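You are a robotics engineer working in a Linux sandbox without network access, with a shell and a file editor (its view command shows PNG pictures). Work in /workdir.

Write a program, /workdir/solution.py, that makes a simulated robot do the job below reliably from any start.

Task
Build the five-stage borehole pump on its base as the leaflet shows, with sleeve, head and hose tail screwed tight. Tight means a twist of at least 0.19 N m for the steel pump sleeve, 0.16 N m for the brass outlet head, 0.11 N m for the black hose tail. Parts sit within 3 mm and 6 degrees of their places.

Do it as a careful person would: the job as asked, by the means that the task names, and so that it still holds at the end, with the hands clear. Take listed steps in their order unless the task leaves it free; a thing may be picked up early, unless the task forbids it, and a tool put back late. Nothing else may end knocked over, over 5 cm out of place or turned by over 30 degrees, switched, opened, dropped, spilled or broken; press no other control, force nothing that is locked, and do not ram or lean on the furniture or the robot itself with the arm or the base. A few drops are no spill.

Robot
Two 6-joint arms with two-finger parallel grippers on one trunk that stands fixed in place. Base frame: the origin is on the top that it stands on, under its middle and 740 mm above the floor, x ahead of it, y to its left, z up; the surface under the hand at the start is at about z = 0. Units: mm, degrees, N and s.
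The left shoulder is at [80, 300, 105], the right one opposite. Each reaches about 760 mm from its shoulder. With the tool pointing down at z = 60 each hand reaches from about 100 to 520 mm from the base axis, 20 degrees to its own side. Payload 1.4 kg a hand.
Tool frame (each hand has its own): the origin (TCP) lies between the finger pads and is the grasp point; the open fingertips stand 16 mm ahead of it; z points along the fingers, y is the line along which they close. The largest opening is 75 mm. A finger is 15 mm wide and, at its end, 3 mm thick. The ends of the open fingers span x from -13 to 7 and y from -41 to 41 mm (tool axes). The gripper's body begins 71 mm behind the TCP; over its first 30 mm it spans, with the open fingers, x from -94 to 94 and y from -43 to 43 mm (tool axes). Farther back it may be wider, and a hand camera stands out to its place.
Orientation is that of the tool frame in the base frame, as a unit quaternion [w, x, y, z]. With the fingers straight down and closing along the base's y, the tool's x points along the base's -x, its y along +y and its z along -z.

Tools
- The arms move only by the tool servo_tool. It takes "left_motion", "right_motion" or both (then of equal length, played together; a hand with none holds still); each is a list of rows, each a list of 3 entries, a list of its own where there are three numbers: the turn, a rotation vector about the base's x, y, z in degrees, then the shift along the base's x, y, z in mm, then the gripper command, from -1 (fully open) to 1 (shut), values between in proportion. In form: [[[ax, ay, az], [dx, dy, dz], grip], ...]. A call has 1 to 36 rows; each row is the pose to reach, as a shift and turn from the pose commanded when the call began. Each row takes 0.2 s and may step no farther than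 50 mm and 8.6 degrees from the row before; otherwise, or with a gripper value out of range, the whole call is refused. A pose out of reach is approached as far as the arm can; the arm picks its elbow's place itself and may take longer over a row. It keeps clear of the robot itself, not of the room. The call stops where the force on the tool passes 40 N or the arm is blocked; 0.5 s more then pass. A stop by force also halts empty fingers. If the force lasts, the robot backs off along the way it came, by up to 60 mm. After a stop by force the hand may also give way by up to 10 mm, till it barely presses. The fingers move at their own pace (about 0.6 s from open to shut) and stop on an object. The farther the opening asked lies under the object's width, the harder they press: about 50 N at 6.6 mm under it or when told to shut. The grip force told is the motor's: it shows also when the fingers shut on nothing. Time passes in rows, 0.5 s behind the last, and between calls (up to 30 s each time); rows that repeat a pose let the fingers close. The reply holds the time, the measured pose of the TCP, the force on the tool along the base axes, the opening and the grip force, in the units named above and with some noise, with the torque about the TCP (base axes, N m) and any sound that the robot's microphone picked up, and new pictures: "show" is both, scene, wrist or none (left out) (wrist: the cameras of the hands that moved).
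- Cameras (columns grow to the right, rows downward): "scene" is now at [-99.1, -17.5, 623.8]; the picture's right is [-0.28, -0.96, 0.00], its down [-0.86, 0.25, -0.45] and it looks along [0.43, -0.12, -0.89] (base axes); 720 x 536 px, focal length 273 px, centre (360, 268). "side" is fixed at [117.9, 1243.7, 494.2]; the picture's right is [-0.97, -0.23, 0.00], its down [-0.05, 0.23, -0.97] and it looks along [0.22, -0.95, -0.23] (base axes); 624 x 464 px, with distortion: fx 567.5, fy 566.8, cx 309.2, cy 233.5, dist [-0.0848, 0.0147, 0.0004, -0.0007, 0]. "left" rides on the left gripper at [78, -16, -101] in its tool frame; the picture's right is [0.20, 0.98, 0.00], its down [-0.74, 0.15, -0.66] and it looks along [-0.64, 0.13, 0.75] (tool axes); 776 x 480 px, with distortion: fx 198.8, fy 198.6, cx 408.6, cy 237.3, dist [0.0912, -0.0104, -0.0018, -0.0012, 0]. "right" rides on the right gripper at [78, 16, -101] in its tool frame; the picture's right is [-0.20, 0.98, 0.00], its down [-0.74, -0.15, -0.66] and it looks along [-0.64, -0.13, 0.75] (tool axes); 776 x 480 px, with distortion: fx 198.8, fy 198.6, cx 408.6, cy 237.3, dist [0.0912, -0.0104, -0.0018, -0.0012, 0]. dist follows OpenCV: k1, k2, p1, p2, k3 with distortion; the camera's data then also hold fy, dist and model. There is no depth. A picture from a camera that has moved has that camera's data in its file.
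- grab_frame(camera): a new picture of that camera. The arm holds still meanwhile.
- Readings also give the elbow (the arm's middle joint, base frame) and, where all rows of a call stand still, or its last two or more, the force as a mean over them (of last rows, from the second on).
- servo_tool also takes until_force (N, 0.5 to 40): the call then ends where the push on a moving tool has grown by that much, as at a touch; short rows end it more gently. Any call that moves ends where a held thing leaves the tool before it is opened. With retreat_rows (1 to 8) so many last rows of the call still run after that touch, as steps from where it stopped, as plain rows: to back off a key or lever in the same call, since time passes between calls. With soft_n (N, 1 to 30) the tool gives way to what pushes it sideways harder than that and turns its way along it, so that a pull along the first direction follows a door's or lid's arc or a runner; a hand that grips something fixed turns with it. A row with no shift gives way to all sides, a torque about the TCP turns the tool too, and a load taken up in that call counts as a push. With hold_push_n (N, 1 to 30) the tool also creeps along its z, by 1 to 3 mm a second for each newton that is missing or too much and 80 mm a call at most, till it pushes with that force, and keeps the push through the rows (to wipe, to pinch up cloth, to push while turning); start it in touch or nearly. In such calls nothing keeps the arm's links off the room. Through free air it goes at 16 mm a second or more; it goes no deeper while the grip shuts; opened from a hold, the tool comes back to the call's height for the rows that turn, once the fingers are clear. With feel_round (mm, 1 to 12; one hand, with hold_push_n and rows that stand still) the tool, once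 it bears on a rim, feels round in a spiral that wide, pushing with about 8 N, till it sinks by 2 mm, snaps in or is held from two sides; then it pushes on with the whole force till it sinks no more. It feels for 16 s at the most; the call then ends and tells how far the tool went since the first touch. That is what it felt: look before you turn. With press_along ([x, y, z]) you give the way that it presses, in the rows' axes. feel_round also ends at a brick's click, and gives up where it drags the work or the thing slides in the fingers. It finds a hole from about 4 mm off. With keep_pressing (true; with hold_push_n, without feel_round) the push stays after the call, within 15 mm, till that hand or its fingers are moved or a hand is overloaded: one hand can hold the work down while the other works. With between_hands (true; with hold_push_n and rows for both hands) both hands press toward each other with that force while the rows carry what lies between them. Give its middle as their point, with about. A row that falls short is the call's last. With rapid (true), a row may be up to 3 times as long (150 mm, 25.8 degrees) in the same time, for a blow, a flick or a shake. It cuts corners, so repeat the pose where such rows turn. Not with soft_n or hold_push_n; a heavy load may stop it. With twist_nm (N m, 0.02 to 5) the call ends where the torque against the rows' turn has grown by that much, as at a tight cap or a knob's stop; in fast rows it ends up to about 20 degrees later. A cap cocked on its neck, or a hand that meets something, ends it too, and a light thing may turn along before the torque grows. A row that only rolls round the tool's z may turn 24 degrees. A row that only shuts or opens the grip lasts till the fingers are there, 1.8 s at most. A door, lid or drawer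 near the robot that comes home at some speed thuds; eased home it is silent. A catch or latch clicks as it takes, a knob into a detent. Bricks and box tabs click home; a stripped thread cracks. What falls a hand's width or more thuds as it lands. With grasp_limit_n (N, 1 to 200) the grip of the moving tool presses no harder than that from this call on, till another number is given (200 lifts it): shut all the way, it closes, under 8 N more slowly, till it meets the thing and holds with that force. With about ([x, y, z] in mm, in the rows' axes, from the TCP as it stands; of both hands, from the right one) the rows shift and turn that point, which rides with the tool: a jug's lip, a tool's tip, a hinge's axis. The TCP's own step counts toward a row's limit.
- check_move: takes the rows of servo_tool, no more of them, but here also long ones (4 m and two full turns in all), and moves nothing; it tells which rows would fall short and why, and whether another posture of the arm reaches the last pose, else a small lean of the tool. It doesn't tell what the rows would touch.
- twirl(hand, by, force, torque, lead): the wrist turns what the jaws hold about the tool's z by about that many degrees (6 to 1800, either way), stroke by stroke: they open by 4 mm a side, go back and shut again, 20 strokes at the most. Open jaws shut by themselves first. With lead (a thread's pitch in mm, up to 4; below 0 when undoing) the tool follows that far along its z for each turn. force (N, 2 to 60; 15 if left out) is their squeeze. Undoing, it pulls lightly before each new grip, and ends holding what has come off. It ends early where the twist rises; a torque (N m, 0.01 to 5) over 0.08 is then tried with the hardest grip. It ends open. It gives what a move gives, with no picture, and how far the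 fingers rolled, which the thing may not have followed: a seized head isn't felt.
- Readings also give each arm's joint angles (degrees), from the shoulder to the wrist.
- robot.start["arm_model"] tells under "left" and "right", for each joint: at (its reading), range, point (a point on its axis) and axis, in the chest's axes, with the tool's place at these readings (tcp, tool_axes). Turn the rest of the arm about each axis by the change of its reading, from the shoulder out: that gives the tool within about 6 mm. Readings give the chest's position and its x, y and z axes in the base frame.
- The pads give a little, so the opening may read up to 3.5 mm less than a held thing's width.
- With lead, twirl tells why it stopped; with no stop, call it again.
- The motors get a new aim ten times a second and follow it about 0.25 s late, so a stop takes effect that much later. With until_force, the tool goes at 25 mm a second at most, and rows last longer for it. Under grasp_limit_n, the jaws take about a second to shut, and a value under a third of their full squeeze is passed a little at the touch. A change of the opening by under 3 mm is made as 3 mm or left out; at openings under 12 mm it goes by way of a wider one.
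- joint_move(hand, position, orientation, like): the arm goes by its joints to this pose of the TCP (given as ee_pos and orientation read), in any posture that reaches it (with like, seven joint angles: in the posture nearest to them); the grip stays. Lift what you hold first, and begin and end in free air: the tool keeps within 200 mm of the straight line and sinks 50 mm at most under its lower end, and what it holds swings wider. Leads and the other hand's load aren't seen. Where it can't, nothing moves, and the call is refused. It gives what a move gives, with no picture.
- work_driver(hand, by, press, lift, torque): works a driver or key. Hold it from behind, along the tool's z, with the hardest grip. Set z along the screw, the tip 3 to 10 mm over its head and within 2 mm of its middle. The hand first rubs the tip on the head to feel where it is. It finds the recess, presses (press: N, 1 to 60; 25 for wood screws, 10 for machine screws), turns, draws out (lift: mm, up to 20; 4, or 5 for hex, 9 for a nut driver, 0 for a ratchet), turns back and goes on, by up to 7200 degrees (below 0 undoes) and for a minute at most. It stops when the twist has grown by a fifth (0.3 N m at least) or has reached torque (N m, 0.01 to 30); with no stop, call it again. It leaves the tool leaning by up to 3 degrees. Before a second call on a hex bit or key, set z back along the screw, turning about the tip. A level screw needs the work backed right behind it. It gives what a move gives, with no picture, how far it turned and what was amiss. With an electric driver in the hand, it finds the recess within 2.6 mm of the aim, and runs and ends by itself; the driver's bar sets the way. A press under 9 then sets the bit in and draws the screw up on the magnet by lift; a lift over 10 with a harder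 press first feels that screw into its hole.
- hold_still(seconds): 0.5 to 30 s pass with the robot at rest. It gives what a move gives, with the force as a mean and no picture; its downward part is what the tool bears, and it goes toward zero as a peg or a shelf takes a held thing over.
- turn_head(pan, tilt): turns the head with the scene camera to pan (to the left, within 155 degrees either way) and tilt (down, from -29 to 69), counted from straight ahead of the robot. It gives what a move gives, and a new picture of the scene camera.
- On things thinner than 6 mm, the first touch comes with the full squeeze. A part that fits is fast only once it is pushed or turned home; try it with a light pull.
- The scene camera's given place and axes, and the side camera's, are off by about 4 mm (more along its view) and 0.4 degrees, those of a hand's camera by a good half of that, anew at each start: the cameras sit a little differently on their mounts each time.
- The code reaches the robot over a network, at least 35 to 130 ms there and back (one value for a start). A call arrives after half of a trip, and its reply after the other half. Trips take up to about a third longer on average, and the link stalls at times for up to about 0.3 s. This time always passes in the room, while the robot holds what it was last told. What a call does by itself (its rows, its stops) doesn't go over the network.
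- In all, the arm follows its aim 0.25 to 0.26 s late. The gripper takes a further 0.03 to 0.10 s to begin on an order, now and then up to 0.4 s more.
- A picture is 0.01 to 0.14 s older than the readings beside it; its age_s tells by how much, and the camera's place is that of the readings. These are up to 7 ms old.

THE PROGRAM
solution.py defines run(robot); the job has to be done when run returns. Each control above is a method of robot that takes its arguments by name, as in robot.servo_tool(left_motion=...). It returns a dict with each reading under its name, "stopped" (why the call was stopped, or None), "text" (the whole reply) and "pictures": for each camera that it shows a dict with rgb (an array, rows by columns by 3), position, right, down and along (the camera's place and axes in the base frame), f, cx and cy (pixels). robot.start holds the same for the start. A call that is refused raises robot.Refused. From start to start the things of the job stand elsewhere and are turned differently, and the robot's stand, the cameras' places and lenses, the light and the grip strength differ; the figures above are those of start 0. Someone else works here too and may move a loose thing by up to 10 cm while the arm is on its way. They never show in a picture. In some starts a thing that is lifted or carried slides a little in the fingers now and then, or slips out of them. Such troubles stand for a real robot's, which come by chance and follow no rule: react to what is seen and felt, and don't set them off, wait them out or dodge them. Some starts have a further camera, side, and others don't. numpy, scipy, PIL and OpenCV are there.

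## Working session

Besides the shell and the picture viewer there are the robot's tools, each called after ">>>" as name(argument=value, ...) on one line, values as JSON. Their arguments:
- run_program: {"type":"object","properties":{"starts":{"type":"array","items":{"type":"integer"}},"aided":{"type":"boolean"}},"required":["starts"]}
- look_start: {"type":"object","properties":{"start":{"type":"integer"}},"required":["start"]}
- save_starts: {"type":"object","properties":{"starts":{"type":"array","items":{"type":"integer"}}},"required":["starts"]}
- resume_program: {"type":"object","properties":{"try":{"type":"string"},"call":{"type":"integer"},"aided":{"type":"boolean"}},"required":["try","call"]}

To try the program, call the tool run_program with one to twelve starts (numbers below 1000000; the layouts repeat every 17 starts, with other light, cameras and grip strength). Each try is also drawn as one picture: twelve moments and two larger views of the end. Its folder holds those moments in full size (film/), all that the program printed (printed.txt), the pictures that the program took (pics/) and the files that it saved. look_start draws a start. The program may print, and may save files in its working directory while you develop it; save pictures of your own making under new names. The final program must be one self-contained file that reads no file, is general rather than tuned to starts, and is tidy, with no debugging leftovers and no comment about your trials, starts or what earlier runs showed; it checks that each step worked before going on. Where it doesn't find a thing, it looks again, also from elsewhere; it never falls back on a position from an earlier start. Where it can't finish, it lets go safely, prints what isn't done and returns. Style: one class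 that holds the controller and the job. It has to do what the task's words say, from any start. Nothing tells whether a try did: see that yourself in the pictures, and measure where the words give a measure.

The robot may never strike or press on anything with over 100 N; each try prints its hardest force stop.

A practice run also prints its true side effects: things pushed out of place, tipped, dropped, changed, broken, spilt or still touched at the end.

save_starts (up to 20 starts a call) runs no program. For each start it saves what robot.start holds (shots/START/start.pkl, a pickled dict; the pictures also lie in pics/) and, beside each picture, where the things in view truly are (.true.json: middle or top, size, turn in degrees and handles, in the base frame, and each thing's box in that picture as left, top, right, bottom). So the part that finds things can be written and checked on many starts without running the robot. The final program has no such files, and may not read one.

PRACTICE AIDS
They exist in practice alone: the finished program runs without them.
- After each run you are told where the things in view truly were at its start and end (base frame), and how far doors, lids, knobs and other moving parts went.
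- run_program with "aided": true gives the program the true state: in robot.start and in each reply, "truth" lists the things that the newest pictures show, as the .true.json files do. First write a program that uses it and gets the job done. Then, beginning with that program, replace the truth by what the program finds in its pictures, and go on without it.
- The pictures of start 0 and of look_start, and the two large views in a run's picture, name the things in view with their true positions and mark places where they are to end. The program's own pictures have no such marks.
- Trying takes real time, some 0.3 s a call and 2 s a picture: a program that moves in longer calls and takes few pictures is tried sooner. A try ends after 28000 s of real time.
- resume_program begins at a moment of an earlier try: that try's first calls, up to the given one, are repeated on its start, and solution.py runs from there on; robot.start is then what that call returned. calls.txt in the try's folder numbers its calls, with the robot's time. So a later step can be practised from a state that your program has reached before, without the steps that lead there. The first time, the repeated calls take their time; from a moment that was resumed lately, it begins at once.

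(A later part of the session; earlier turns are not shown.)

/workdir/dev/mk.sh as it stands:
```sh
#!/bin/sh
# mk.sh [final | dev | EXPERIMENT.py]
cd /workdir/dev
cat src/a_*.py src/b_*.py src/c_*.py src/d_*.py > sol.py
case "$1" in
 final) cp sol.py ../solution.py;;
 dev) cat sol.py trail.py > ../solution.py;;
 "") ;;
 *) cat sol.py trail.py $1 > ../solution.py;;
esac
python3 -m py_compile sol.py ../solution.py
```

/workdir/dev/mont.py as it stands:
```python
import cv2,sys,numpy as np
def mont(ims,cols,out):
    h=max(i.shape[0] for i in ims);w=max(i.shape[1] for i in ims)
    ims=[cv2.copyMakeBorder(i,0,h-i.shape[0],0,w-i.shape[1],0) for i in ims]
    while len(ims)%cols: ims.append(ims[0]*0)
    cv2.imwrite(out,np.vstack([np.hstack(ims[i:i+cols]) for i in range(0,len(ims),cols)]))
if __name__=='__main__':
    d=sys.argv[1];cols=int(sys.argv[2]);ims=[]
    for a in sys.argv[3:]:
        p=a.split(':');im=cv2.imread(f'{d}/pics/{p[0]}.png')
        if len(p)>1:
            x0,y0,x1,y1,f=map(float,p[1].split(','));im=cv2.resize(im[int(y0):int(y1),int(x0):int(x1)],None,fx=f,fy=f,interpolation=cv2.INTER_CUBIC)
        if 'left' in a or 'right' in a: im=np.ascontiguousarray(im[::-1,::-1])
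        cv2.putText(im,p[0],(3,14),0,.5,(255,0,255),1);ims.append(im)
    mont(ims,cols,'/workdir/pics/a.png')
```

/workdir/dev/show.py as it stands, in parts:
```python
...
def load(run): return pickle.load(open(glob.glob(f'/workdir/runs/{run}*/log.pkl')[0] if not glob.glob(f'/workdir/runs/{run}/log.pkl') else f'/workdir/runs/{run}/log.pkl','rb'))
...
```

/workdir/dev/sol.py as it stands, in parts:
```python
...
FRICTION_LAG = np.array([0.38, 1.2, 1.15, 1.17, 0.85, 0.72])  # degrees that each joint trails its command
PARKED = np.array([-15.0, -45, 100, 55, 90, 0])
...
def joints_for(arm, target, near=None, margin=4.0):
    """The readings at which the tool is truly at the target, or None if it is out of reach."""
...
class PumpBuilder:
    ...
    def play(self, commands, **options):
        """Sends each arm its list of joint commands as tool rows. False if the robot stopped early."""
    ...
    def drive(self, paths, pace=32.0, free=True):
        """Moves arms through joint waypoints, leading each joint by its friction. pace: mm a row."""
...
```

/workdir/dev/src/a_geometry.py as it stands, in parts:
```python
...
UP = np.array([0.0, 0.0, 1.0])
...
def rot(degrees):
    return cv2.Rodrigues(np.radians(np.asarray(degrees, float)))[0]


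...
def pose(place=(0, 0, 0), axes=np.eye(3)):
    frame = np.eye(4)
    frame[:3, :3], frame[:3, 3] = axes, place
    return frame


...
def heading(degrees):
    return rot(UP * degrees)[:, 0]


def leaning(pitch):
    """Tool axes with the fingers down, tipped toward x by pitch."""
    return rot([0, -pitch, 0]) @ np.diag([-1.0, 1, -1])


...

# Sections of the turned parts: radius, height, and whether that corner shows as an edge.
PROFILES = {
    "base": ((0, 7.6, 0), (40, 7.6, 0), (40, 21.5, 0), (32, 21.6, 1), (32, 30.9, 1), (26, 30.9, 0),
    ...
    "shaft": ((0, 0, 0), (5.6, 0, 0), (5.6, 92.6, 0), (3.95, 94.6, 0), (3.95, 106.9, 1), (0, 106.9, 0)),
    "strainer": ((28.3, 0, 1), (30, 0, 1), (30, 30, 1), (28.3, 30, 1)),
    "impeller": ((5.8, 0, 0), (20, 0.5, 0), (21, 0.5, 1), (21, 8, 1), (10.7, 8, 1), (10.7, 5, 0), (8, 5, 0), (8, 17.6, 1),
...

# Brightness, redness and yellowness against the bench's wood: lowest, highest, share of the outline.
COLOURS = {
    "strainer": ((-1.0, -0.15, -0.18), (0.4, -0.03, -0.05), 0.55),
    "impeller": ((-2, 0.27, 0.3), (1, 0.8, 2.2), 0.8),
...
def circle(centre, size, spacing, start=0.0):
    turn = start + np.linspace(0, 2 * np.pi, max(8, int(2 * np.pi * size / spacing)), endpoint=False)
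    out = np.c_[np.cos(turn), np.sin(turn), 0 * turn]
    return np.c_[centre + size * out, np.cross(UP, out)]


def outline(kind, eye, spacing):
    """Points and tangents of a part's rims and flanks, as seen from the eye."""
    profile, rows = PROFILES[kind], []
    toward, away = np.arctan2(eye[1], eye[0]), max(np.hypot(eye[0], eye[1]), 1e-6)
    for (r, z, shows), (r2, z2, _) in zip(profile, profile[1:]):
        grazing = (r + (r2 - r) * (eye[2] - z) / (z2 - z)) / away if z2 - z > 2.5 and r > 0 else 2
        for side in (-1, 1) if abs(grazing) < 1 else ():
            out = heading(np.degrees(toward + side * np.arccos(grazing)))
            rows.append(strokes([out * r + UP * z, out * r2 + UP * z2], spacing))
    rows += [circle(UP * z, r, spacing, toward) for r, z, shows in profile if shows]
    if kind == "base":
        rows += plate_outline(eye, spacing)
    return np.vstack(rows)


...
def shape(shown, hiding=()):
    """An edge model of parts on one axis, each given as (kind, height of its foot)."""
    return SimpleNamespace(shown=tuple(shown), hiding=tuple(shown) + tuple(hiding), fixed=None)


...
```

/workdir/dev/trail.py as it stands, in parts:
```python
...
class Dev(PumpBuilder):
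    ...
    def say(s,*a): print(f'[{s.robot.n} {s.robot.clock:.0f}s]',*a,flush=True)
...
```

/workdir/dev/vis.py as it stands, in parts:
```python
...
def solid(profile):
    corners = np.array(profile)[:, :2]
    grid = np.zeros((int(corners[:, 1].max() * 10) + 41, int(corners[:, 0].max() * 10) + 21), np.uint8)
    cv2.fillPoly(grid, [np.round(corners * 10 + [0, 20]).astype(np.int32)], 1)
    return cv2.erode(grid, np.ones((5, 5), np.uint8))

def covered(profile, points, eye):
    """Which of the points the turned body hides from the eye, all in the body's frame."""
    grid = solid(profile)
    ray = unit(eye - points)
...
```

View /workdir/pics/a.png

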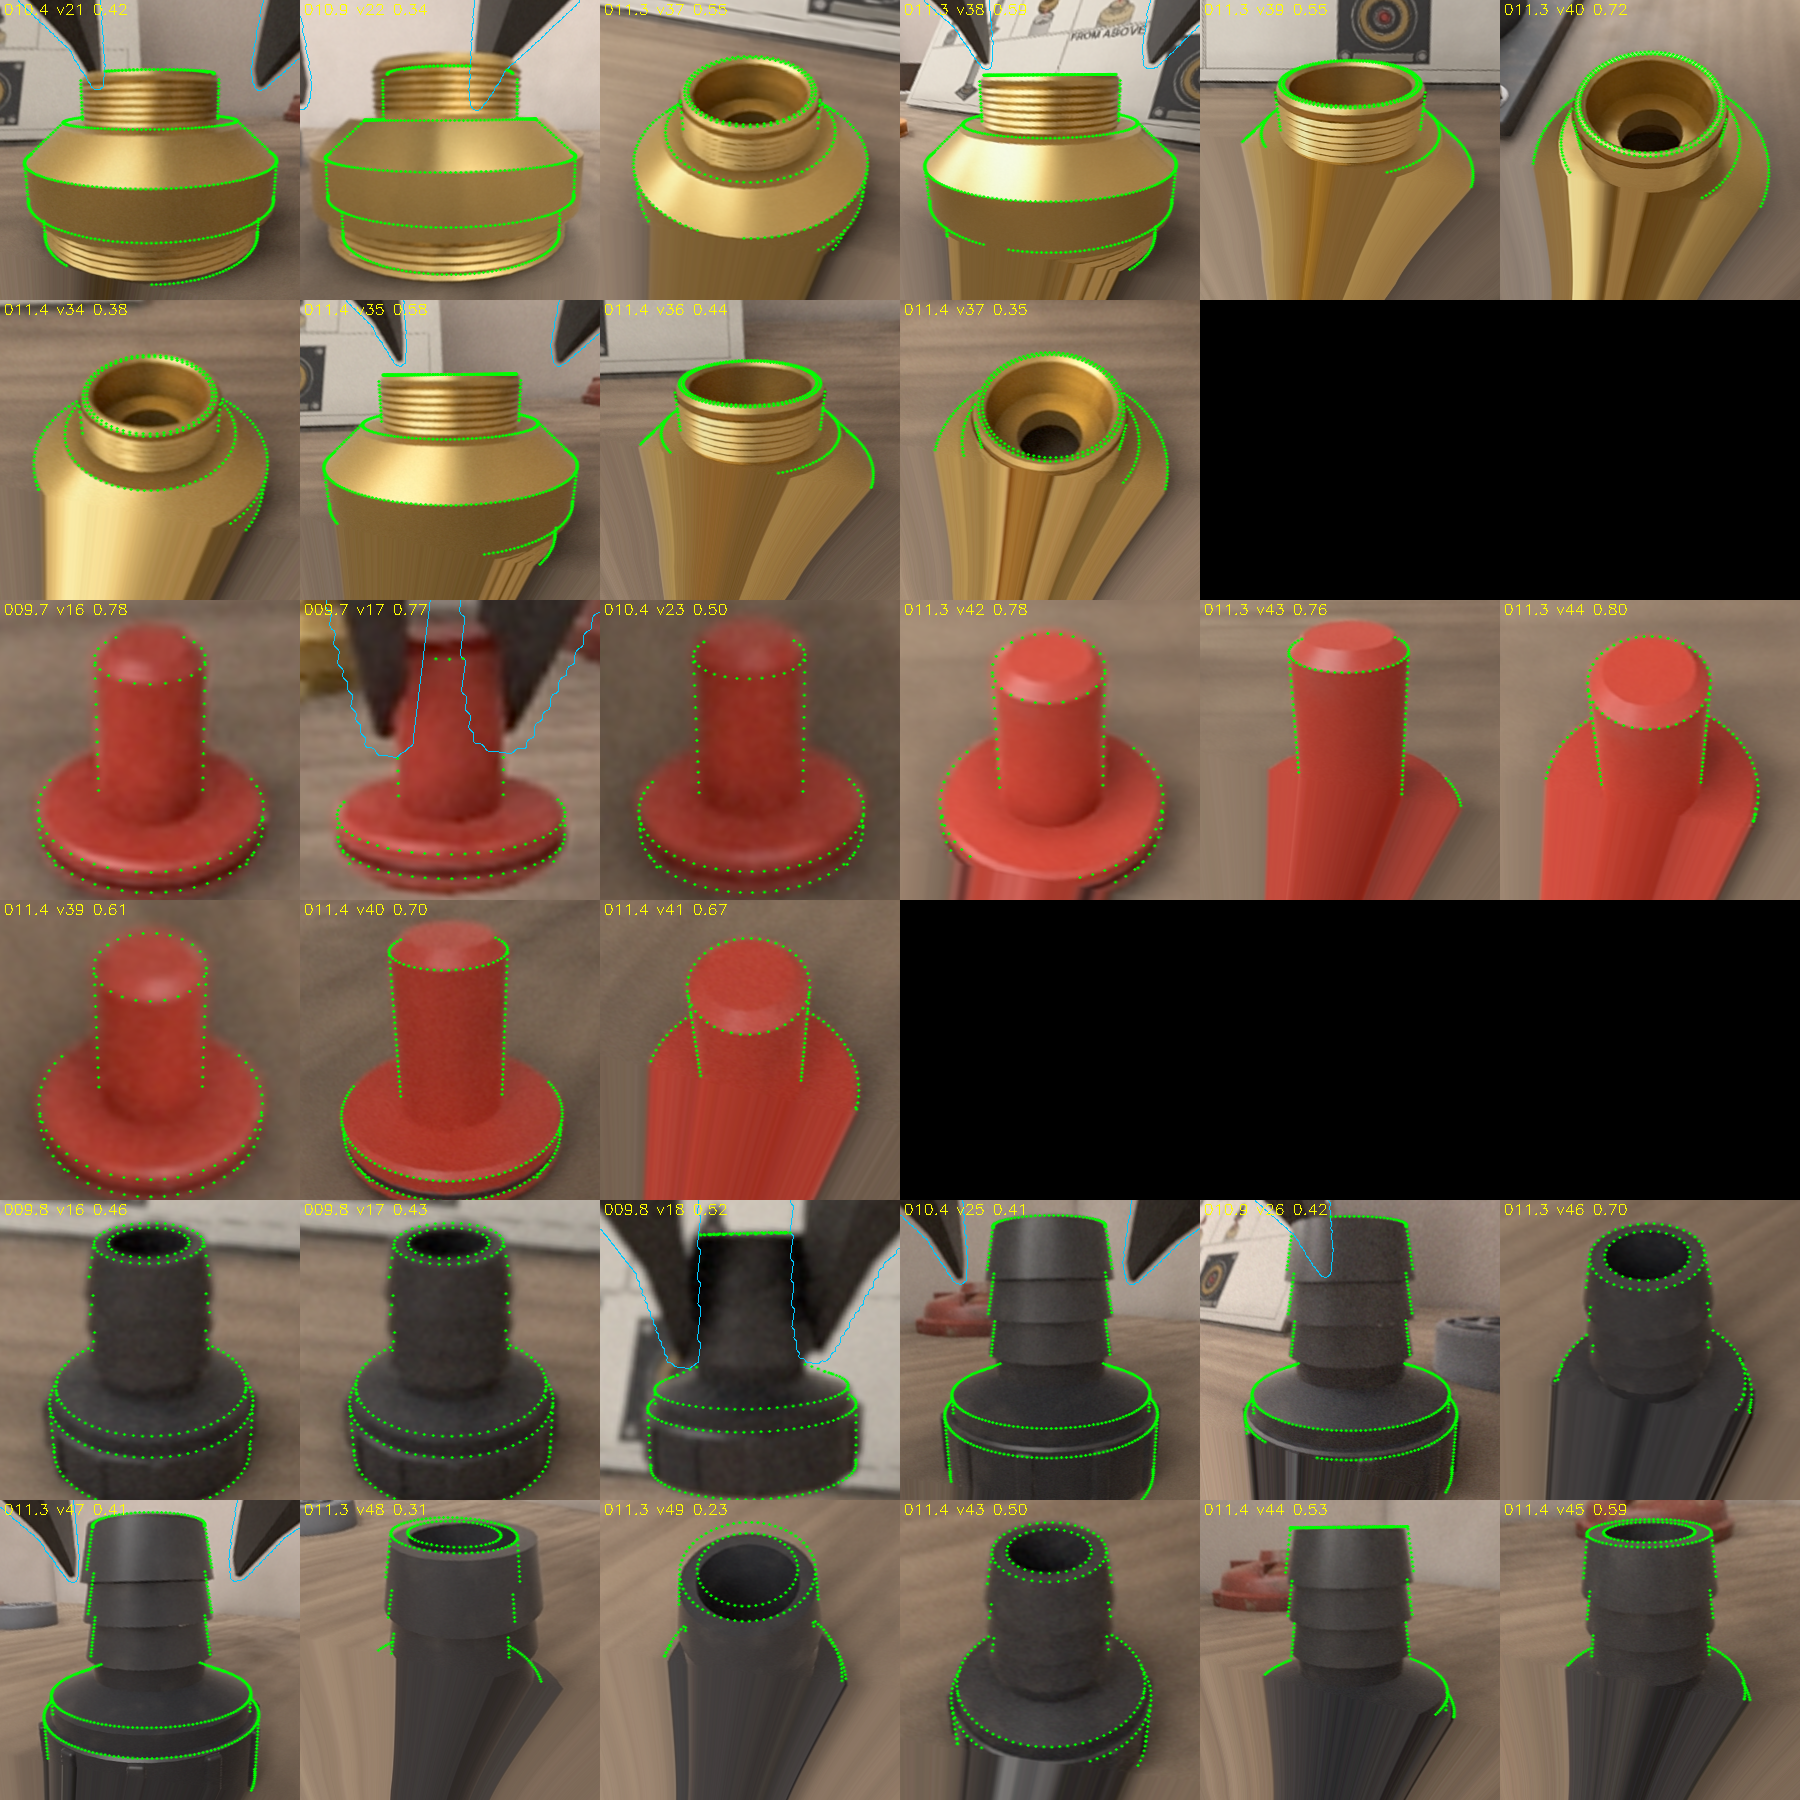

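```bash
cd /workdir/dev; python3 - <<'E'
p='src/a_geometry.py';s=open(p).read()
a=s.index('    "strainer": ((28.3');b=s.index('}\n\n# Brightness')
s=s[:a]+'''    "strainer": ((28.3, 0, 0), (30, 0, 1), (30, 30, 1), (28.3, 30, 1)),
    "impeller": ((5.8, 0, 0), (20, 0.5, 0), (21, 0.5, 1), (21, 7.5, 1), (10.7, 7.5, 1), (10.7, 4, 0), (8.3, 4, 0), (8.3, 17.6, 1),
                 (7, 18.8, 0), (5.8, 18.8, 0)),
    "diffuser": ((24.5, 0, 0), (27, 0, 1), (27, 17.8, 1), (25.8, 19, 0), (24.5, 19, 1), (24.5, 17, 0),
                 (11, 17, 0), (11, 19, 0), (8.8, 19, 1), (8.8, 12, 0), (24.5, 12, 0)),
    "spider": ((22.5, 0, 1), (27, 0, 1), (27, 11, 0), (26, 12, 0), (22.5, 12, 1)),
    "sleeve": ((28, 0, 1), (30, 0, 1), (30, 127, 1), (28, 127, 1)),
    "head": ((8, 0, 0), (27.2, 0, 1), (27.2, 9.7, 0), (30, 9.7, 1), (30, 18.9, 1), (21.1, 27, 1), (16.7, 27, 0),
             (16.7, 37, 0), (15.7, 38, 0), (14.3, 38, 1), (14.3, 27, 0), (8, 27, 0)),
    "valve": ((0, 0, 0), (12.3, 0, 0), (12.9, 3.5, 1), (12.6, 6, 0), (6, 6, 0), (6, 24.7, 1), (4.8, 26, 0), (0, 26, 0)),
    "tail": ((17, 0, 0), (20.3, 0, 1), (20.3, 13, 1), (18.7, 13, 0), (18.7, 16.3, 1), (9.9, 20, 0), (9.9, 22, 0), (11.5, 22, 0), (10.1, 30, 0),
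             (11.5, 30, 0), (10.1, 38, 0), (11.5, 38, 0), (10.1, 46, 1), (7.5, 46, 1), (7.5, 14, 0), (17, 11, 0)),
'''+s[b:]
s=s.replace('''    rows += [circle(UP * z, r, spacing, toward) for r, z, shows in profile if shows]
''','''    corners = np.array(profile)[:, :2]
    for (r, z, shows), before, after in zip(profile, np.roll(corners, 1, 0), np.roll(corners, -1, 0)):
        (dr, dz), (dr2, dz2) = (r, z) - before, after - (r, z)
        if shows or r > 0 and dr * dz2 > dz * dr2:
            ring = circle(UP * z, r, spacing, toward)
            out, up = ring[:, :2] @ eye[:2] / r - r, eye[2] - z
            rows.append(ring if shows else ring[(out * dz - up * dr) * (out * dz2 - up * dr2) < 0])
''')
open(p,'w').write(s)
E
./mk.sh; export OMP_NUM_THREADS=1
cat > stack.py <<'E'
import cv2,numpy as np,sys
I=[cv2.imread(f'/workdir/pics/d_{k}.png')[:300] for k in sys.argv[1:]];W=max(i.shape[1] for i in I)
cv2.imwrite('/workdir/pics/a.png',np.vstack([np.pad(i,((0,0),(0,W-i.shape[1]),(0,0))) for i in I]))
E
R="011_start3 011_start4"
(python3 dims.py impeller 1 009_start1 008_start10 $R; python3 dims.py valve 1 009_start7 010_start4 $R;python3 dims.py strainer 1 008_start10 009_start0 008_start2 $R ) > /tmp/o1 &
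(python3 dims.py tail 1 009_start8 010_start4 010_start9 011_start3:46:47 011_start4;python3 dims.py diffuser 1 009_start2 $R;python3 dims.py spider 1 009_start3 $R) > /tmp/o2; wait; cat /tmp/o1 /tmp/o2 | cut -c1-420; python3 stack.py impeller valve strainer tail diffuser spider
```

```text
    "impeller": ((5.8, 0, 0), (20, 0.9, 0), (21, 0.9, 1), (21, 8.4, 1), (10.9, 8.4, 1), (10.9, 4, 0), (8.5, 4, 0), (8.5, 17.4, 1), (6.8, 18.7, 0), (5.5, 18.7, 0)),
009.1 v16 0.75 0.75 [-0.8  1.5 -0.2  0.3 -0.2  0. ] z -0.2 | 009.1 v17 0.64 0.64 [ 0.  -0.5  4.4 -1.6 -0.4  0. ] z 44.2 | 008.10 v30 0.83 0.82 [ 5.9 -5.1  4.4 -1.5 -0.1  0. ] z 4.4 | 008.10 v31 0.82 0.82 [ 3.   1.1  0.5 -0.6 -0.   0. ] z 5.3 | 008.10 v32 0.65 0.64 [ 0.3 -0.6 -1.8  1.3 -0.2  0. ] z 43.6 | 011.3 v21 0.82 0.83 [-0.3 -2.   2.  -0.7  0.   0. ] z 2.0 | 011.3 v22 0.73 0.73 [ 1.2  0.8 -0.7 -0.5 -0.4 -0. ] z 
    "valve": ((-0, 0, 0), (12, 0, 0), (12.9, 3.7, 1), (12.8, 5.7, 0), (5.9, 5.7, 0), (5.9, 24.6, 1), (4.6, 26, 0), (0, 26, 0)),
009.7 v16 0.78 0.78 [-2.   3.1 -3.1 -0.3  0.1  0. ] z -3.1 | 009.7 v17 0.79 0.79 [-0.5 -0.5 -0.7 -0.2  0.2  0. ] z 39.0 | 010.4 v23 0.7 0.7 [-4.2 -4.  -0.7 -0.4  0.6 -0. ] z -0.7 | 011.3 v42 0.76 0.76 [-4.  -2.3 -3.6 -1.   0.6 -0. ] z -3.6 | 011.3 v43 0.77 0.77 [-1.8  0.3  0.6 -0.5  0.4  0. ] z -2.2 | 011.3 v44 0.78 0.78 [-2.  -0.3  1.1 -0.3  0.8 -0. ] z -1.7 | 011.4 v39 0.7 0.69 [-4.7 -2.7 -0.6 -0.4  0.1  0. ] z -0.
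    "strainer": ((28.6, 0, 0), (30, 0, 1), (30, 29.9, 1), (28.1, 29.9, 1)),
008.10 v16 0.68 0.69 [-2.4 -2.4 -2.5 -0.2  0.2 -0. ] z -2.5 | 008.10 v17 0.68 0.69 [ 0.3  0.6  0.8  0.3 -0.5  0. ] z -1.9 | 008.10 v18 0.67 0.66 [ 1.8 -0.   1.4  2.   0.6  0. ] z 38.8 | 008.10 v19 0.69 0.69 [-0.8  0.1 -0.  -0.7  1.3 -0. ] z 199.2 | 008.10 v20 0.68 0.68 [-0.2 -0.   0.1  0.  -0.3  0. ] z 190.4 | 008.10 v21 0.6 0.59 [ 1.9  0.5 -1.9 -0.6 -0.6 -0. ] z 188.4 | 008.10 v22 0.67 0.67 [-0.2  0.1  0.1  0.3  0.7
    "tail": ((17, 0, 0), (20.3, 0, 1), (20.3, 13.2, 1), (18.9, 13.2, 0), (18.9, 16.4, 1), (9.9, 20, 0), (9.9, 22.4, 0), (11.8, 22.4, 0), (10.6, 30, 0), (11.8, 30, 0), (10.2, 37.7, 0), (11.6, 37.7, 0), (9.9, 45.9, 1), (7.4, 45.9, 1), (7.4, 14, 0), (17, 11, 0)),
009.8 v16 0.37 0.37 [-8.4 -2.3  1.3 -0.7  0.  -0. ] z 1.3 | 009.8 v17 0.37 0.37 [ 0.2 -3.4  0.5 -0.6  0.1 -0. ] z 0.8 | 009.8 v18 0.41 0.41 [ 1.8  0.5 -1.3 -1.1  2.4 -0. ] z 48.0 | 010.4 v25 0.42 0.42 [-7.4 -3.2  0.6 -0.5  0.3  0. ] z 0.6 | 010.9 v26 0.47 0.47 [-4.8  0.1  0.2 -0.3 -0.2 -0. ] z 0.2 | 011.3 v46 0.52 0.52 [-11.1   3.2   1.3  -1.1   1.   -0. ] z 1.3 | 011.3 v47 0.26 0.31 [-10.1   3.4  -2.4   0.9   2.8   
    "diffuser": ((24.7, 0, 0), (27, 0, 1), (27, 17.4, 1), (25.4, 18.9, 0), (23.4, 18.9, 1), (23.4, 17, 0), (11.5, 17, 0), (11.5, 19, 0), (9, 19, 1), (9, 12.7, 0), (24.5, 12.7, 0)),
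009.2 v16 0.64 0.64 [-3.5 -4.2 -0.3 -0.9  0.7 -0. ] z -0.3 | 009.2 v17 0.62 0.62 [-0.3  0.9  1.8 -0.2  0.4 -0. ] z 0.5 | 009.2 v18 0.61 0.61 [-2.8  0.8 -9.   0.7  0.6  0. ] z 30.0 | 011.3 v25 0.75 0.76 [-6.9 -4.6 -2.1 -1.1  0.8 -0. ] z -2.1 | 011.3 v26 0.38 0.39 [ 2.5  1.1 -0.8 -0.8  0.4 -0. ] z -2.5 | 011.3 v27 0.69 0.7 [ 0.8 -0.1  0.1  0.   0.4 -0. ] z -1.3 | 011.4 v23 0.63 0.63 [-1.1 -3.9  0.1 -0.6  0.4  0. ] z 0.
    "spider": ((22.3, 0, 1), (27, 0, 1), (27, 10.7, 0), (26, 11.8, 0), (22, 11.8, 1)),
009.3 v16 0.84 0.84 [-2.8  1.5 -1.5  0.7  0.1  0. ] z -1.5 | 009.3 v17 0.64 0.64 [-1.2  0.3  0.6  0.7  0.5  0. ] z 38.8 | 011.3 v29 0.85 0.85 [-6.5  2.7 -2.   1.1  0.1  0. ] z -2.0 | 011.3 v30 0.7 0.7 [ 0.3 -0.2  0.5  0.2 -0.4 -0. ] z -1.6 | 011.4 v27 0.81 0.81 [ 2.1  0.9  1.7  0.4  0.  -0. ] z 1.7 | 011.4 v28 0.72 0.72 [-4.3  1.3 -2.1 -0.3  0.6  0. ] z -0.5 | 011.4 v29 0.75 0.75 [ 2.2 -3.4  2.2  0.1  0.3 -0. ] z 1.5
```

View /workdir/pics/a.png

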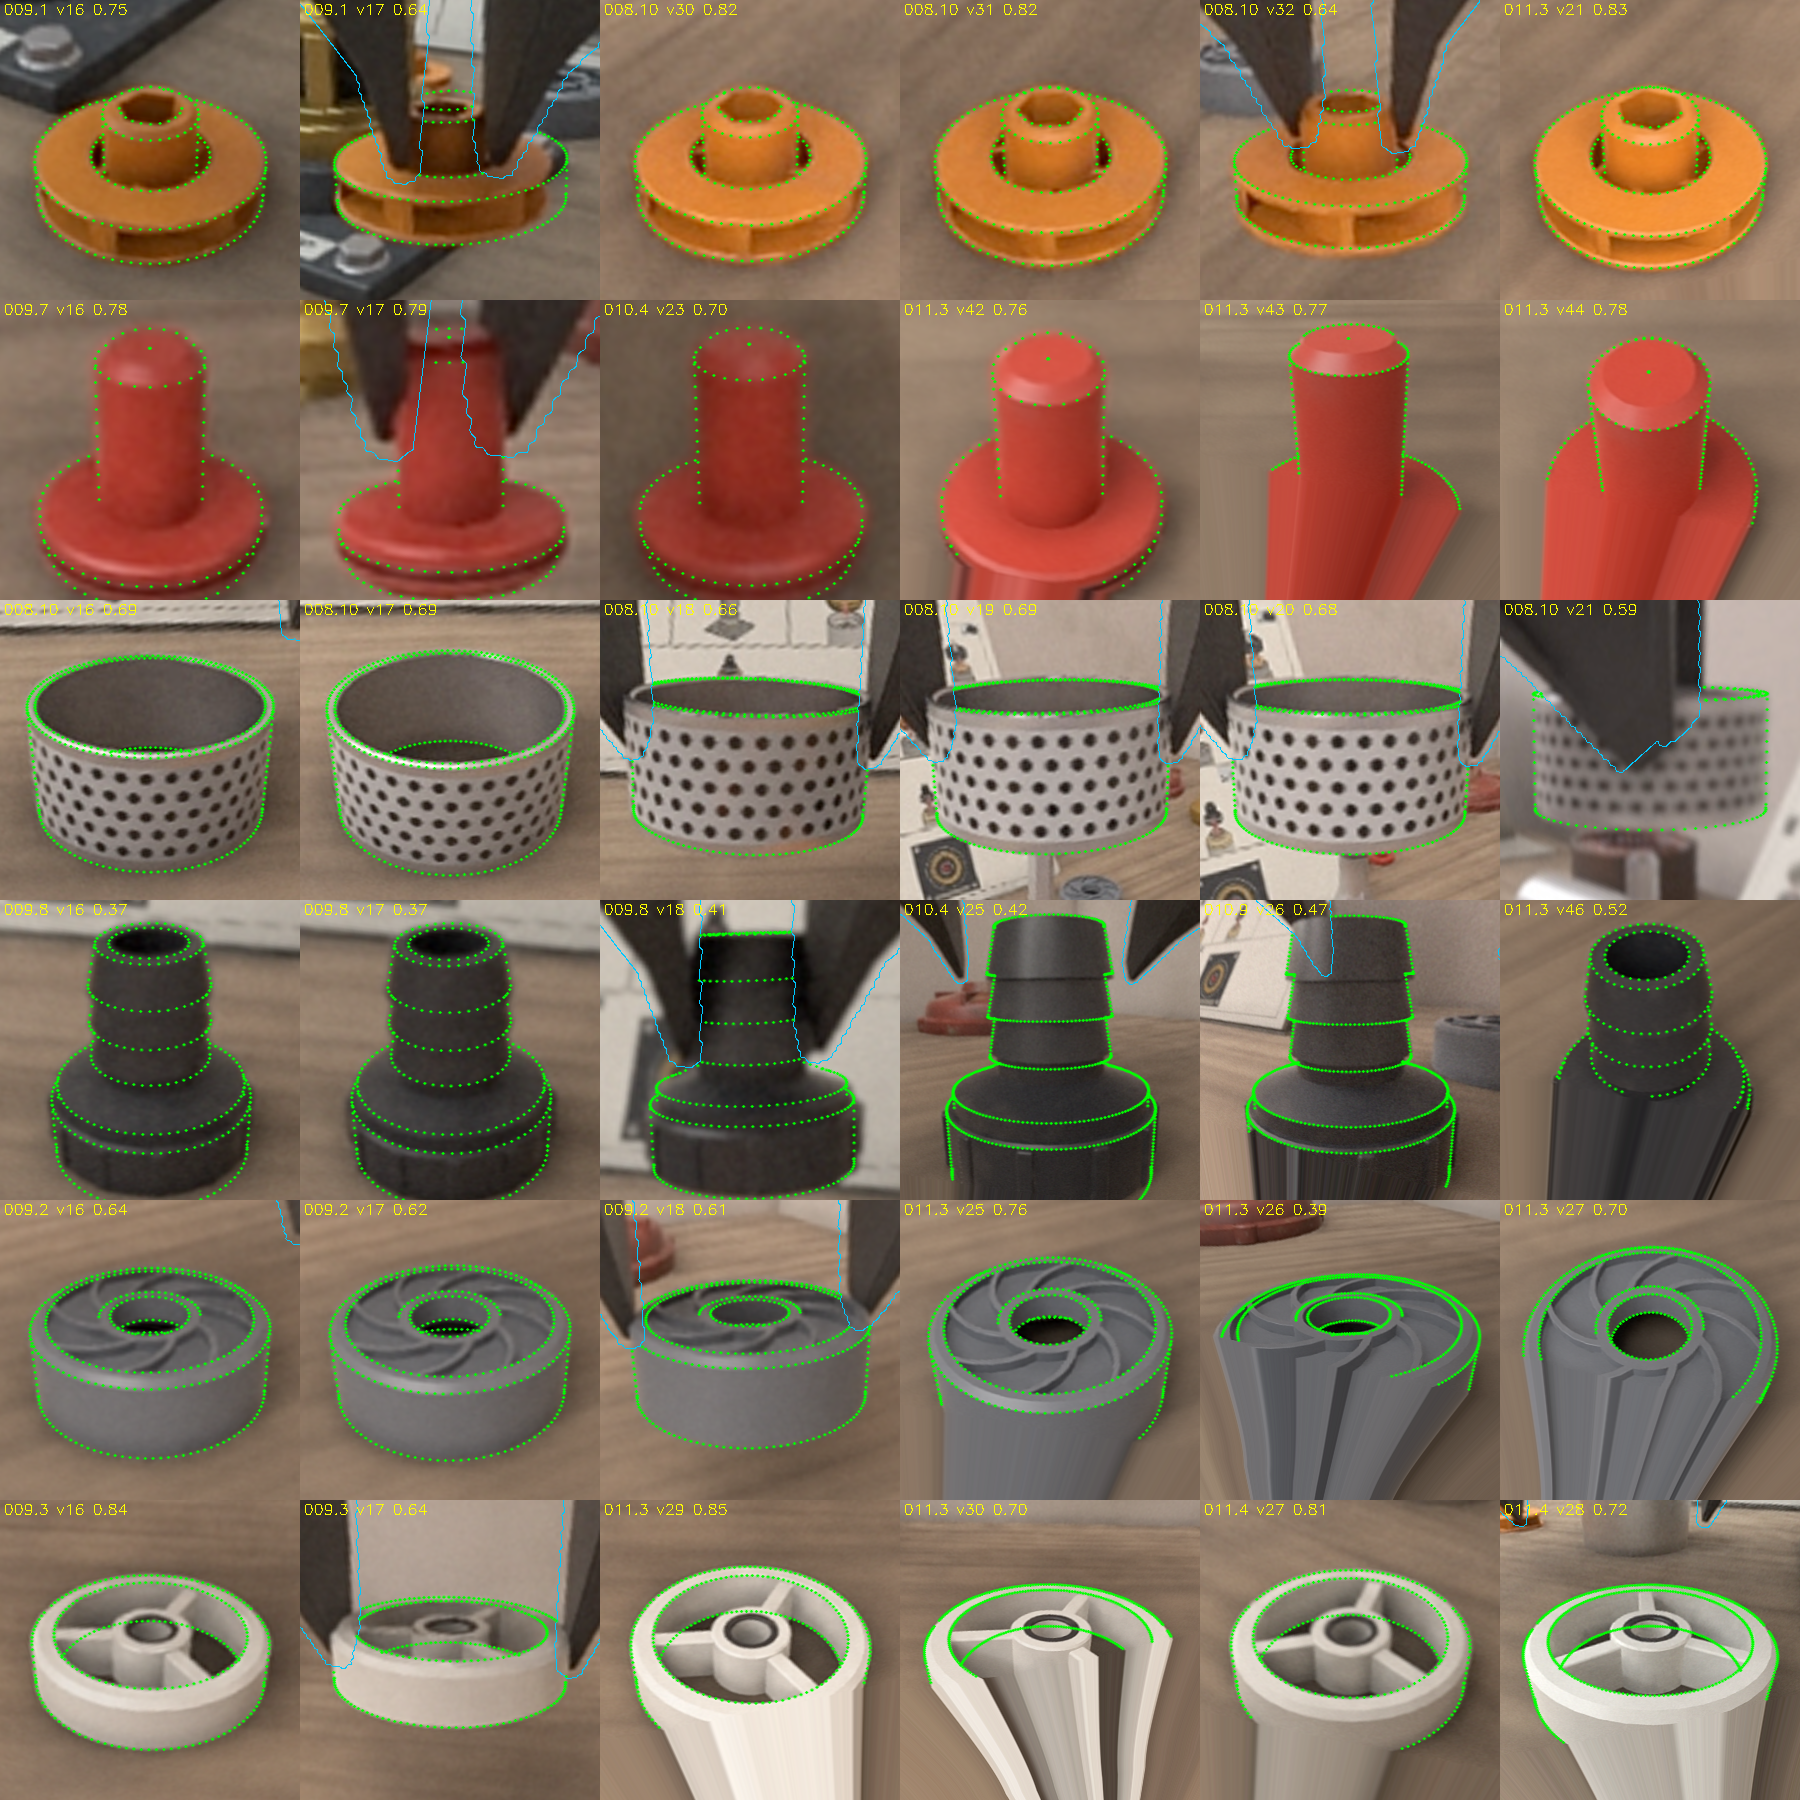

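```bash
cd /workdir/dev; python3 - <<'E'
p='src/a_geometry.py';s=open(p).read()
a=s.index('    "strainer": ((28.3');b=s.index('}\n\n# Brightness')
s=s[:a]+'''    "strainer": ((28.4, 0, 0), (30, 0, 1), (30, 30, 1), (28.2, 30, 1)),
    "impeller": ((5.8, 0, 0), (20, 0.8, 0), (21, 0.8, 1), (21, 8.4, 1), (10.9, 8.4, 1), (10.9, 4, 0), (8.4, 4, 0),
                 (8.4, 17.4, 1), (6.8, 18.8, 0), (5.5, 18.8, 0)),
    "diffuser": ((24.7, 0, 0), (27, 0, 1), (27, 17.5, 1), (25.4, 19, 0), (23.4, 19, 0), (23.4, 17, 0),
                 (11.5, 17, 0), (11.5, 19, 0), (9, 19, 1), (9, 12.7, 0), (24.5, 12.7, 0)),
    "spider": ((22.3, 0, -1), (27, 0, 1), (27, 10.7, 0), (26, 11.9, 0), (22, 11.9, 1)),
    "sleeve": ((28, 0, 1), (30, 0, 1), (30, 127, 1), (28, 127, 1)),
    "head": ((8, 0, 0), (27.2, 0, 1), (27.2, 9.7, 0), (30, 9.7, 1), (30, 18.9, 1), (21.1, 27, 1), (16.7, 27, 0),
             (16.7, 37, 0), (15.7, 38, 0), (14.3, 38, 1), (14.3, 27, 0), (8, 27, 0)),
    "valve": ((0, 0, 0), (12, 0, 0), (12.9, 3.7, 1), (12.8, 5.7, 0), (5.9, 5.7, 0), (5.9, 24.6, 0), (4.6, 26, 0),
              (0, 26, 0)),
    "tail": ((17, 0, 0), (20.5, 0, 1), (20.5, 13, 0), (18.9, 16.4, 0), (9.9, 20, 0), (11.7, 22.4, -1), (10.5, 30, 0),
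             (11.7, 30, -1), (10.2, 37.8, 0), (11.6, 37.8, -1), (9.9, 46, 0), (7.4, 46, 0), (7.4, 14, 0), (17, 11, 0)),
'''+s[b:]
s=s.replace("if shows or r > 0 and dr * dz2 > dz * dr2:","if shows > 0 or shows == 0 and r > 0 and dr * dz2 > dz * dr2:")
s=s.replace("radius, height, and whether that corner shows as an edge.","radius, height, and whether that corner shows as an edge\n# (1: always, 0: where it forms the silhouette, -1: never).")
open(p,'w').write(s)
E
./mk.sh; for n in 1 2; do sed -n '17,22p' ../runs/009_start$n/out.txt | cut -c1-190; done; python3 - <<'E'
from show import *
for r in('009_start1','009_start2'):
  L=load(r)
  for i,(n,k,o) in enumerate(L['calls'][32:44]):
    if n=='servo_tool': print(i+33,o['clock'],len(k['right_motion']),np.array(k['right_motion'][-1][1]).round(1),o['right_ee_pos'],o['right_force'],o['right_opening'])
E
```

```text
[31 74s] kept prep
[32 74s] impeller right 36 0.313143727348916 [ 312.71 -104.98    0.  ] up
   find 16 v 16 right impeller 0.64 [-0.07  2.06 -0.5   0.37 -0.3   0.  ]
[43 97s] picked True right [-71.48 -89.18  39.79] tilt [-0.06 -0.11] F [-0.5, -0.4, -1.4] [0.01, -0.01, 0.0] open 15.0 lag [ 0.18 -1.11 -1.08  0.99  0.01  0.77]
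   find 17 v 17 right impeller 0.71 [ 6.55  5.66  0.93 -0.02 -0.14  0.  ]
[47 103s] 65
[31 74s] kept prep
[32 74s] diffuser right 36 0.13630938330572245 [ 462.9  -437.75    0.  ] up
   find 16 v 16 right diffuser 0.49 [-2.51 -4.47 -1.23 -0.92  0.04 -0.  ]
   find 17 v 17 right diffuser 0.47 [ 0.81  0.52  0.69 -0.49 -0.18 -0.  ]
[46 101s] picked True right [  94.28 -422.25   39.05] tilt [0.16 1.39] F [0.0, 0.0, -1.3] [-0.02, -0.02, 0.0] open 52.1 lag [-0.06 -1.12 -1.23  0.99  0.81  0.04]
   find 18 v 18 right diffuser 0.55 [-2.09  0.37 -9.51  0.24  0.25 -0.  ]
33 84.2 15 [  31.3  261.  -295.1] [297.1, -100.0, 72.7] [0.5, -0.2, 0.4] 74.9
35 86.2 5 [  2.3  -1.  -29.2] [298.6, -96.8, 44.4] [-0.4, -0.8, 1.5] 36.0
36 87.4 3 [-0.9  0.3 -6.2] [298.9, -94.9, 38.0] [1.0, -0.4, 1.0] 36.0
37 88.6 3 [ 5.   1.6 29.5] [297.8, -97.0, 50.7] [0.0, -0.4, -0.9] 36.0
38 90.2 5 [ -8.   -0.7 -32.4] [298.2, -93.8, 37.9] [-1.1, -0.8, 2.9] 36.0
39 91.5 3 [ 7.2 -2.  28.7] [294.6, -99.7, 45.4] [0.0, -0.2, -1.1] 36.0
40 92.9 4 [ -5.7  -0.1 -29.3] [298.3, -95.2, 37.7] [-0.5, 0.1, 2.1] 36.0
41 94.3 3 [0. 0. 0.] [299.5, -95.2, 37.6] [-0.8, -2.2, 4.8] 15.0
42 95.9 5 [ 4.6  3.3 37.3] [295.7, -98.8, 53.5] [0.1, -0.9, -0.9] 15.0
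43 97.3 4 [-0.7  0.2 25.2] [296.2, -99.3, 78.8] [-0.5, -0.4, -1.4] 15.0
33 85.3 14 [ 203.7  -82.2 -321.7] [466.3, -435.0, 46.5] [-0.6, 0.4, 0.5] 75.1
35 86.8 3 [ 7.8 -6.5 29.4] [466.7, -441.5, 54.5] [0.3, 0.2, -0.2] 75.1
37 89.0 5 [ -6.5   8.2 -57.8] [469.0, -439.9, 19.8] [0.2, -1.2, 0.6] 75.1
38 90.2 3 [-2.4 -3.9 -5.8] [466.3, -440.9, 11.6] [-0.2, -0.4, 0.5] 75.1
39 91.4 3 [ 8.6  0.9 35.9] [469.7, -440.8, 27.5] [0.5, -0.3, -1.6] 75.1
40 93.0 5 [-10.9  -0.1 -37.9] [465.7, -440.8, 11.2] [0.1, 0.1, 0.4] 75.1
41 94.2 3 [ 9.1  0.9 35.4] [468.7, -440.0, 24.6] [-0.6, -0.6, -2.1] 75.1
42 95.7 4 [ -9.2   1.7 -35.7] [464.4, -439.3, 11.2] [-2.5, -0.3, 3.2] 74.8
43 96.9 3 [ 8.3 -4.1 35.5] [469.1, -441.1, 24.0] [-1.2, -0.2, -1.5] 75.1
44 98.3 3 [0. 0. 0.] [468.8, -441.0, 24.0] [1.2, -0.6, 0.2] 52.1
```

```bash
cd /workdir/dev; cat > x4.py <<'E'
def experiment(s):
    s.drive([(arm,[PARKED]) for arm in s.arms]);rng=np.random.default_rng(1);D=[]
    for far,z,p in ((400,190,36),(330,120,44),(560,120,50),(240,110,36),(430,230,44),(400,150,75)):
        Q=[joints_for(a,pose(a.points[0]*[1,1,0]+heading(sg*8)*far+UP*z,rot(UP*sg*8)@leaning(p))) for a,sg in zip(s.arms,(1,-1))]
        if any(q is None for q in Q): s.say('no',far);continue
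        s.drive([(a,[q]) for a,q in zip(s.arms,Q)])
        for style,n,amp in (('step',1,.7),('step',1,1.6),('ramp',3,1.6),('ramp',8,1.6)):
            sgn=np.array([1,1,1,1,1,1.]) 
            for k in range(6):
                sgn=-sgn;q0=[a.joints.copy() for a in s.arms]
                s.play([(a,[q+sgn*(FRICTION_LAG+amp*((i+1)/n-.5)) for i in range(n)]) for a,q in zip(s.arms,Q)])
                for i,a in enumerate(s.arms): D.append(dict(pose=(far,z,p),style=(n,amp),arm=i,sgn=sgn[0],k=k,lag=a.aim-a.joints,moved=a.joints-q0[i],q=a.joints.copy()))
    pickle.dump(D,open('d.pkl','wb'))
E
./mk.sh x4.py
```

```text
(no output)
```

>>> run_program(starts=[9], aided=true)

```text
start 9: the program ran to its end; ended at 230 s after 151 calls; force stops 0; side effects: none; picture: runs/012_start9/film.png
truly, at the start (base frame, mm): strainer ring middle [618.0, 269.0, 15.0], turned -60.0 degrees; orange stage impeller middle [477.0, -48.0, 9.0], turned -66.0 degrees; grey diffuser middle [262.0, -165.0, 10.0], turned 61.0 degrees; orange stage impeller middle [274.0, 169.0, 9.0], turned 164.0 degrees; grey diffuser middle [557.0, -349.0, 10.0], turned 153.0 degrees; orange stage impeller middle [495.0, 91.0, 9.0], turned -87.0 degrees; grey diffuser middle [455.0, -160.0, 10.0], turned -43.0 degrees; orange stage impeller middle [310.0, 361.0, 9.0], turned 9.0 degrees; grey diffuser middle [301.0, -307.0, 10.0], turned -82.0 degrees; orange stage impeller middle [325.0, 275.0, 9.0], turned -96.0 degrees; grey diffuser middle [505.0, -441.0, 10.0], turned 35.0 degrees; white bearing spider middle [452.0, 226.0, 6.0], turned 90.0 degrees; red check valve middle [371.0, -261.0, 13.0], turned 129.0 degrees; steel pump sleeve middle [185.0, -8.0, 30.0],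 turned -44.0 degrees; brass outlet head middle [188.0, -254.0, 19.0], turned -101.0 degrees; black hose tail middle [478.0, -330.0, 23.0], turned 11.0 degrees
truly, at the end (base frame, mm): strainer ring middle [618.0, 269.0, 15.0], turned -60.0 degrees; orange stage impeller middle [477.0, -48.0, 9.0], turned -66.0 degrees; grey diffuser middle [262.0, -165.0, 10.0], turned 61.0 degrees; orange stage impeller middle [274.0, 169.0, 9.0], turned 164.0 degrees; grey diffuser middle [557.0, -349.0, 10.0], turned 153.0 degrees; orange stage impeller middle [495.0, 91.0, 9.0], turned -87.0 degrees; grey diffuser middle [455.0, -160.0, 10.0], turned -43.0 degrees; orange stage impeller middle [310.0, 361.0, 9.0], turned 9.0 degrees; grey diffuser middle [301.0, -307.0, 10.0], turned -82.0 degrees; orange stage impeller middle [325.0, 275.0, 9.0], turned -96.0 degrees; grey diffuser middle [505.0, -441.0, 10.0], turned 35.0 degrees; white bearing spider middle [452.0, 226.0, 6.0], turned 90.0 degrees; red check valve middle [371.0, -261.0, 13.0], turned 129.0 degrees; steel pump sleeve middle [185.0, -8.0, 30.0], turned -44.0 degrees; brass outlet head middle [188.0, -254.0, 19.0], turned -101.0 degrees; black hose tail middle [478.0, -330.0, 23.0], turned 11.0 degrees
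```

```bash
cd /workdir/dev; cat ../runs/012_start9/out.txt; python3 - <<'E'
import pickle,numpy as np
np.set_printoptions(precision=2,suppress=True,linewidth=200)
D=pickle.load(open('/workdir/runs/012_start9/d.pkl','rb'))
for arm in(0,1):
 for P in dict.fromkeys(d['pose'] for d in D):
  for S in dict.fromkeys(d['style'] for d in D):
    if arm and S!=(1,1.6): continue
    X=[d for d in D if d['pose']==P and d['style']==S and d['arm']==arm and d['k']>0]
    a=np.array([d['lag'] for d in X if d['sgn']>0]);b=np.array([d['lag'] for d in X if d['sgn']<0])
    print(arm,P,S,'band',(a.mean(0)-b.mean(0))/2,'sag',(a.mean(0)+b.mean(0))/2,'sd',np.sqrt((a.var(0)*3+b.var(0)*2)/3))
E
```

```text
real 105 cpu 1
0 (400, 190, 36) (1, 0.7) band [0.37 1.06 1.12 1.06 0.91 0.65] sag [-0.06 -0.04  0.05 -0.16 -0.05  0.11] sd [0.09 0.1  0.04 0.03 0.11 0.09]
0 (400, 190, 36) (1, 1.6) band [0.31 0.82 1.22 1.16 1.04 0.89] sag [-0.14 -0.2  -0.29 -0.08 -0.14 -0.08] sd [0.14 0.16 0.37 0.46 0.12 0.12]
0 (400, 190, 36) (3, 1.6) band [0.37 1.06 0.95 0.96 0.96 0.8 ] sag [-0.02 -0.21 -0.08 -0.03 -0.08  0.02] sd [0.11 0.15 0.22 0.21 0.13 0.07]
0 (400, 190, 36) (8, 1.6) band [0.39 1.17 0.9  1.01 0.86 0.53] sag [ 0.02 -0.21 -0.07 -0.22 -0.01  0.13] sd [0.05 0.12 0.2  0.18 0.11 0.16]
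0 (330, 120, 44) (1, 0.7) band [0.34 0.85 1.07 1.21 0.9  0.75] sag [ 0.05  0.03 -0.05 -0.31  0.12  0.05] sd [0.11 0.31 0.41 0.21 0.11 0.05]
0 (330, 120, 44) (1, 1.6) band [0.28 0.8  0.98 1.18 1.13 0.85] sag [-0.08 -0.12 -0.05 -0.2  -0.03  0.07] sd [0.38 0.1  0.16 0.24 0.32 0.19]
0 (330, 120, 44) (3, 1.6) band [0.46 0.86 1.   1.08 0.97 0.77] sag [ 0.08  0.01 -0.2  -0.08  0.03  0.19] sd [0.11 0.16 0.22 0.13 0.15 0.18]
0 (330, 120, 44) (8, 1.6) band [0.2  0.82 1.01 1.04 0.54 0.57] sag [ 0.09 -0.13 -0.09 -0.08  0.11  0.16] sd [0.17 0.14 0.18 0.2  0.17 0.14]
0 (560, 120, 50) (1, 0.7) band [0.4  1.45 1.04 1.25 0.99 0.74] sag [-0.12  0.01 -0.11 -0.35 -0.03 -0.07] sd [0.18 0.16 0.59 0.2  0.24 0.08]
0 (560, 120, 50) (1, 1.6) band [0.23 1.55 0.94 1.25 1.05 0.79] sag [-0.06 -0.08  0.13 -0.06  0.1   0.16] sd [0.13 0.27 0.63 0.51 0.05 0.12]
0 (560, 120, 50) (3, 1.6) band [0.28 1.35 0.92 0.98 0.9  0.66] sag [ 0.02 -0.08 -0.34 -0.    0.    0.09] sd [0.13 0.15 0.14 0.12 0.11 0.09]
0 (560, 120, 50) (8, 1.6) band [0.32 1.35 1.05 0.92 0.75 0.47] sag [ 0.02 -0.08 -0.25 -0.04 -0.07  0.09] sd [0.07 0.19 0.19 0.15 0.16 0.09]
0 (240, 110, 36) (1, 0.7) band [0.45 0.73 0.88 1.08 0.98 0.8 ] sag [-0.27  0.07 -0.23  0.   -0.12 -0.04] sd [0.09 0.08 0.23 0.11 0.16 0.09]
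0 (240, 110, 36) (1, 1.6) band [0.55 0.52 1.07 1.18 1.26 1.  ] sag [-0.53  0.05 -0.27  0.02 -0.44 -0.32] sd [0.14 0.1  0.18 0.16 0.12 0.12]
0 (240, 110, 36) (3, 1.6) band [0.41 0.56 1.11 0.93 0.95 0.7 ] sag [-0.06 -0.19 -0.01 -0.13 -0.15 -0.09] sd [0.12 0.24 0.13 0.1  0.12 0.16]
0 (240, 110, 36) (8, 1.6) band [0.42 0.64 1.06 0.88 0.93 0.66] sag [-0.02  0.   -0.18 -0.17  0.05  0.12] sd [0.26 0.1  0.13 0.06 0.28 0.24]
0 (430, 230, 44) (1, 0.7) band [0.45 1.24 1.19 1.2  1.03 0.82] sag [-0.1  -0.24 -0.27 -0.08 -0.09 -0.03] sd [0.11 0.11 0.29 0.16 0.14 0.11]
0 (430, 230, 44) (1, 1.6) band [0.27 0.89 0.68 1.27 1.04 0.72] sag [-0.02 -0.11  0.19 -0.13  0.    0.19] sd [0.18 0.18 0.3  0.19 0.19 0.1 ]
0 (430, 230, 44) (3, 1.6) band [0.4  1.11 0.96 0.98 1.03 0.76] sag [ 0.06 -0.17 -0.02 -0.15 -0.02  0.08] sd [0.1  0.05 0.17 0.17 0.08 0.05]
0 (430, 230, 44) (8, 1.6) band [0.27 1.24 0.87 1.06 0.64 0.53] sag [-0.   -0.37  0.2  -0.34 -0.02  0.01] sd [0.17 0.25 0.31 0.13 0.22 0.04]
0 (400, 150, 75) (1, 0.7) band [0.39 0.75 1.12 1.42 0.93 0.73] sag [-0.29 -0.06  0.08 -0.44 -0.17 -0.06] sd [0.12 0.3  0.12 0.23 0.23 0.11]
0 (400, 150, 75) (1, 1.6) band [0.41 0.89 0.92 1.27 1.18 0.91] sag [-0.06 -0.17  0.15 -0.47 -0.04  0.12] sd [0.17 0.23 0.24 0.38 0.19 0.02]
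0 (400, 150, 75) (3, 1.6) band [0.31 0.78 1.07 1.11 0.79 0.7 ] sag [ 0.03  0.01 -0.13 -0.21  0.04  0.08] sd [0.2  0.18 0.11 0.24 0.27 0.05]
0 (400, 150, 75) (8, 1.6) band [0.49 0.75 1.06 1.3  0.9  0.6 ] sag [-0.08 -0.08 -0.02 -0.3  -0.15  0.02] sd [0.03 0.16 0.16 0.12 0.12 0.1 ]
1 (400, 190, 36) (1, 1.6) band [0.37 0.91 0.96 1.32 0.94 0.9 ] sag [ 0.05 -0.22 -0.2  -0.13  0.02 -0.02] sd [0.15 0.23 0.15 0.1  0.13 0.07]
1 (330, 120, 44) (1, 1.6) band [0.35 0.64 0.88 1.42 0.97 0.91] sag [-0.11 -0.15 -0.1  -0.09 -0.02  0.02] sd [0.11 0.09 0.16 0.13 0.01 0.1 ]
1 (560, 120, 50) (1, 1.6) band [0.12 1.47 0.7  1.48 0.7  0.79] sag [-0.12 -0.23  0.22  0.16  0.09  0.1 ] sd [0.24 0.2  0.36 0.23 0.07 0.21]
1 (240, 110, 36) (1, 1.6) band [0.49 0.49 0.83 1.44 1.02 1.04] sag [-0.17  0.35 -0.33 -0.2  -0.03 -0.08] sd [0.26 0.06 0.26 0.25 0.19 0.24]
1 (430, 230, 44) (1, 1.6) band [0.36 0.88 0.66 1.44 0.78 0.85] sag [ 0.05  0.26 -0.25  0.05  0.3   0.19] sd [0.2  0.34 0.42 0.25 0.13 0.19]
1 (400, 150, 75) (1, 1.6) band [0.47 0.59 1.04 1.5  1.09 0.93] sag [-0.21 -0.51  0.25 -0.18 -0.18  0.11] sd [0.24 0.07 0.16 0.16 0.24 0.11]
```

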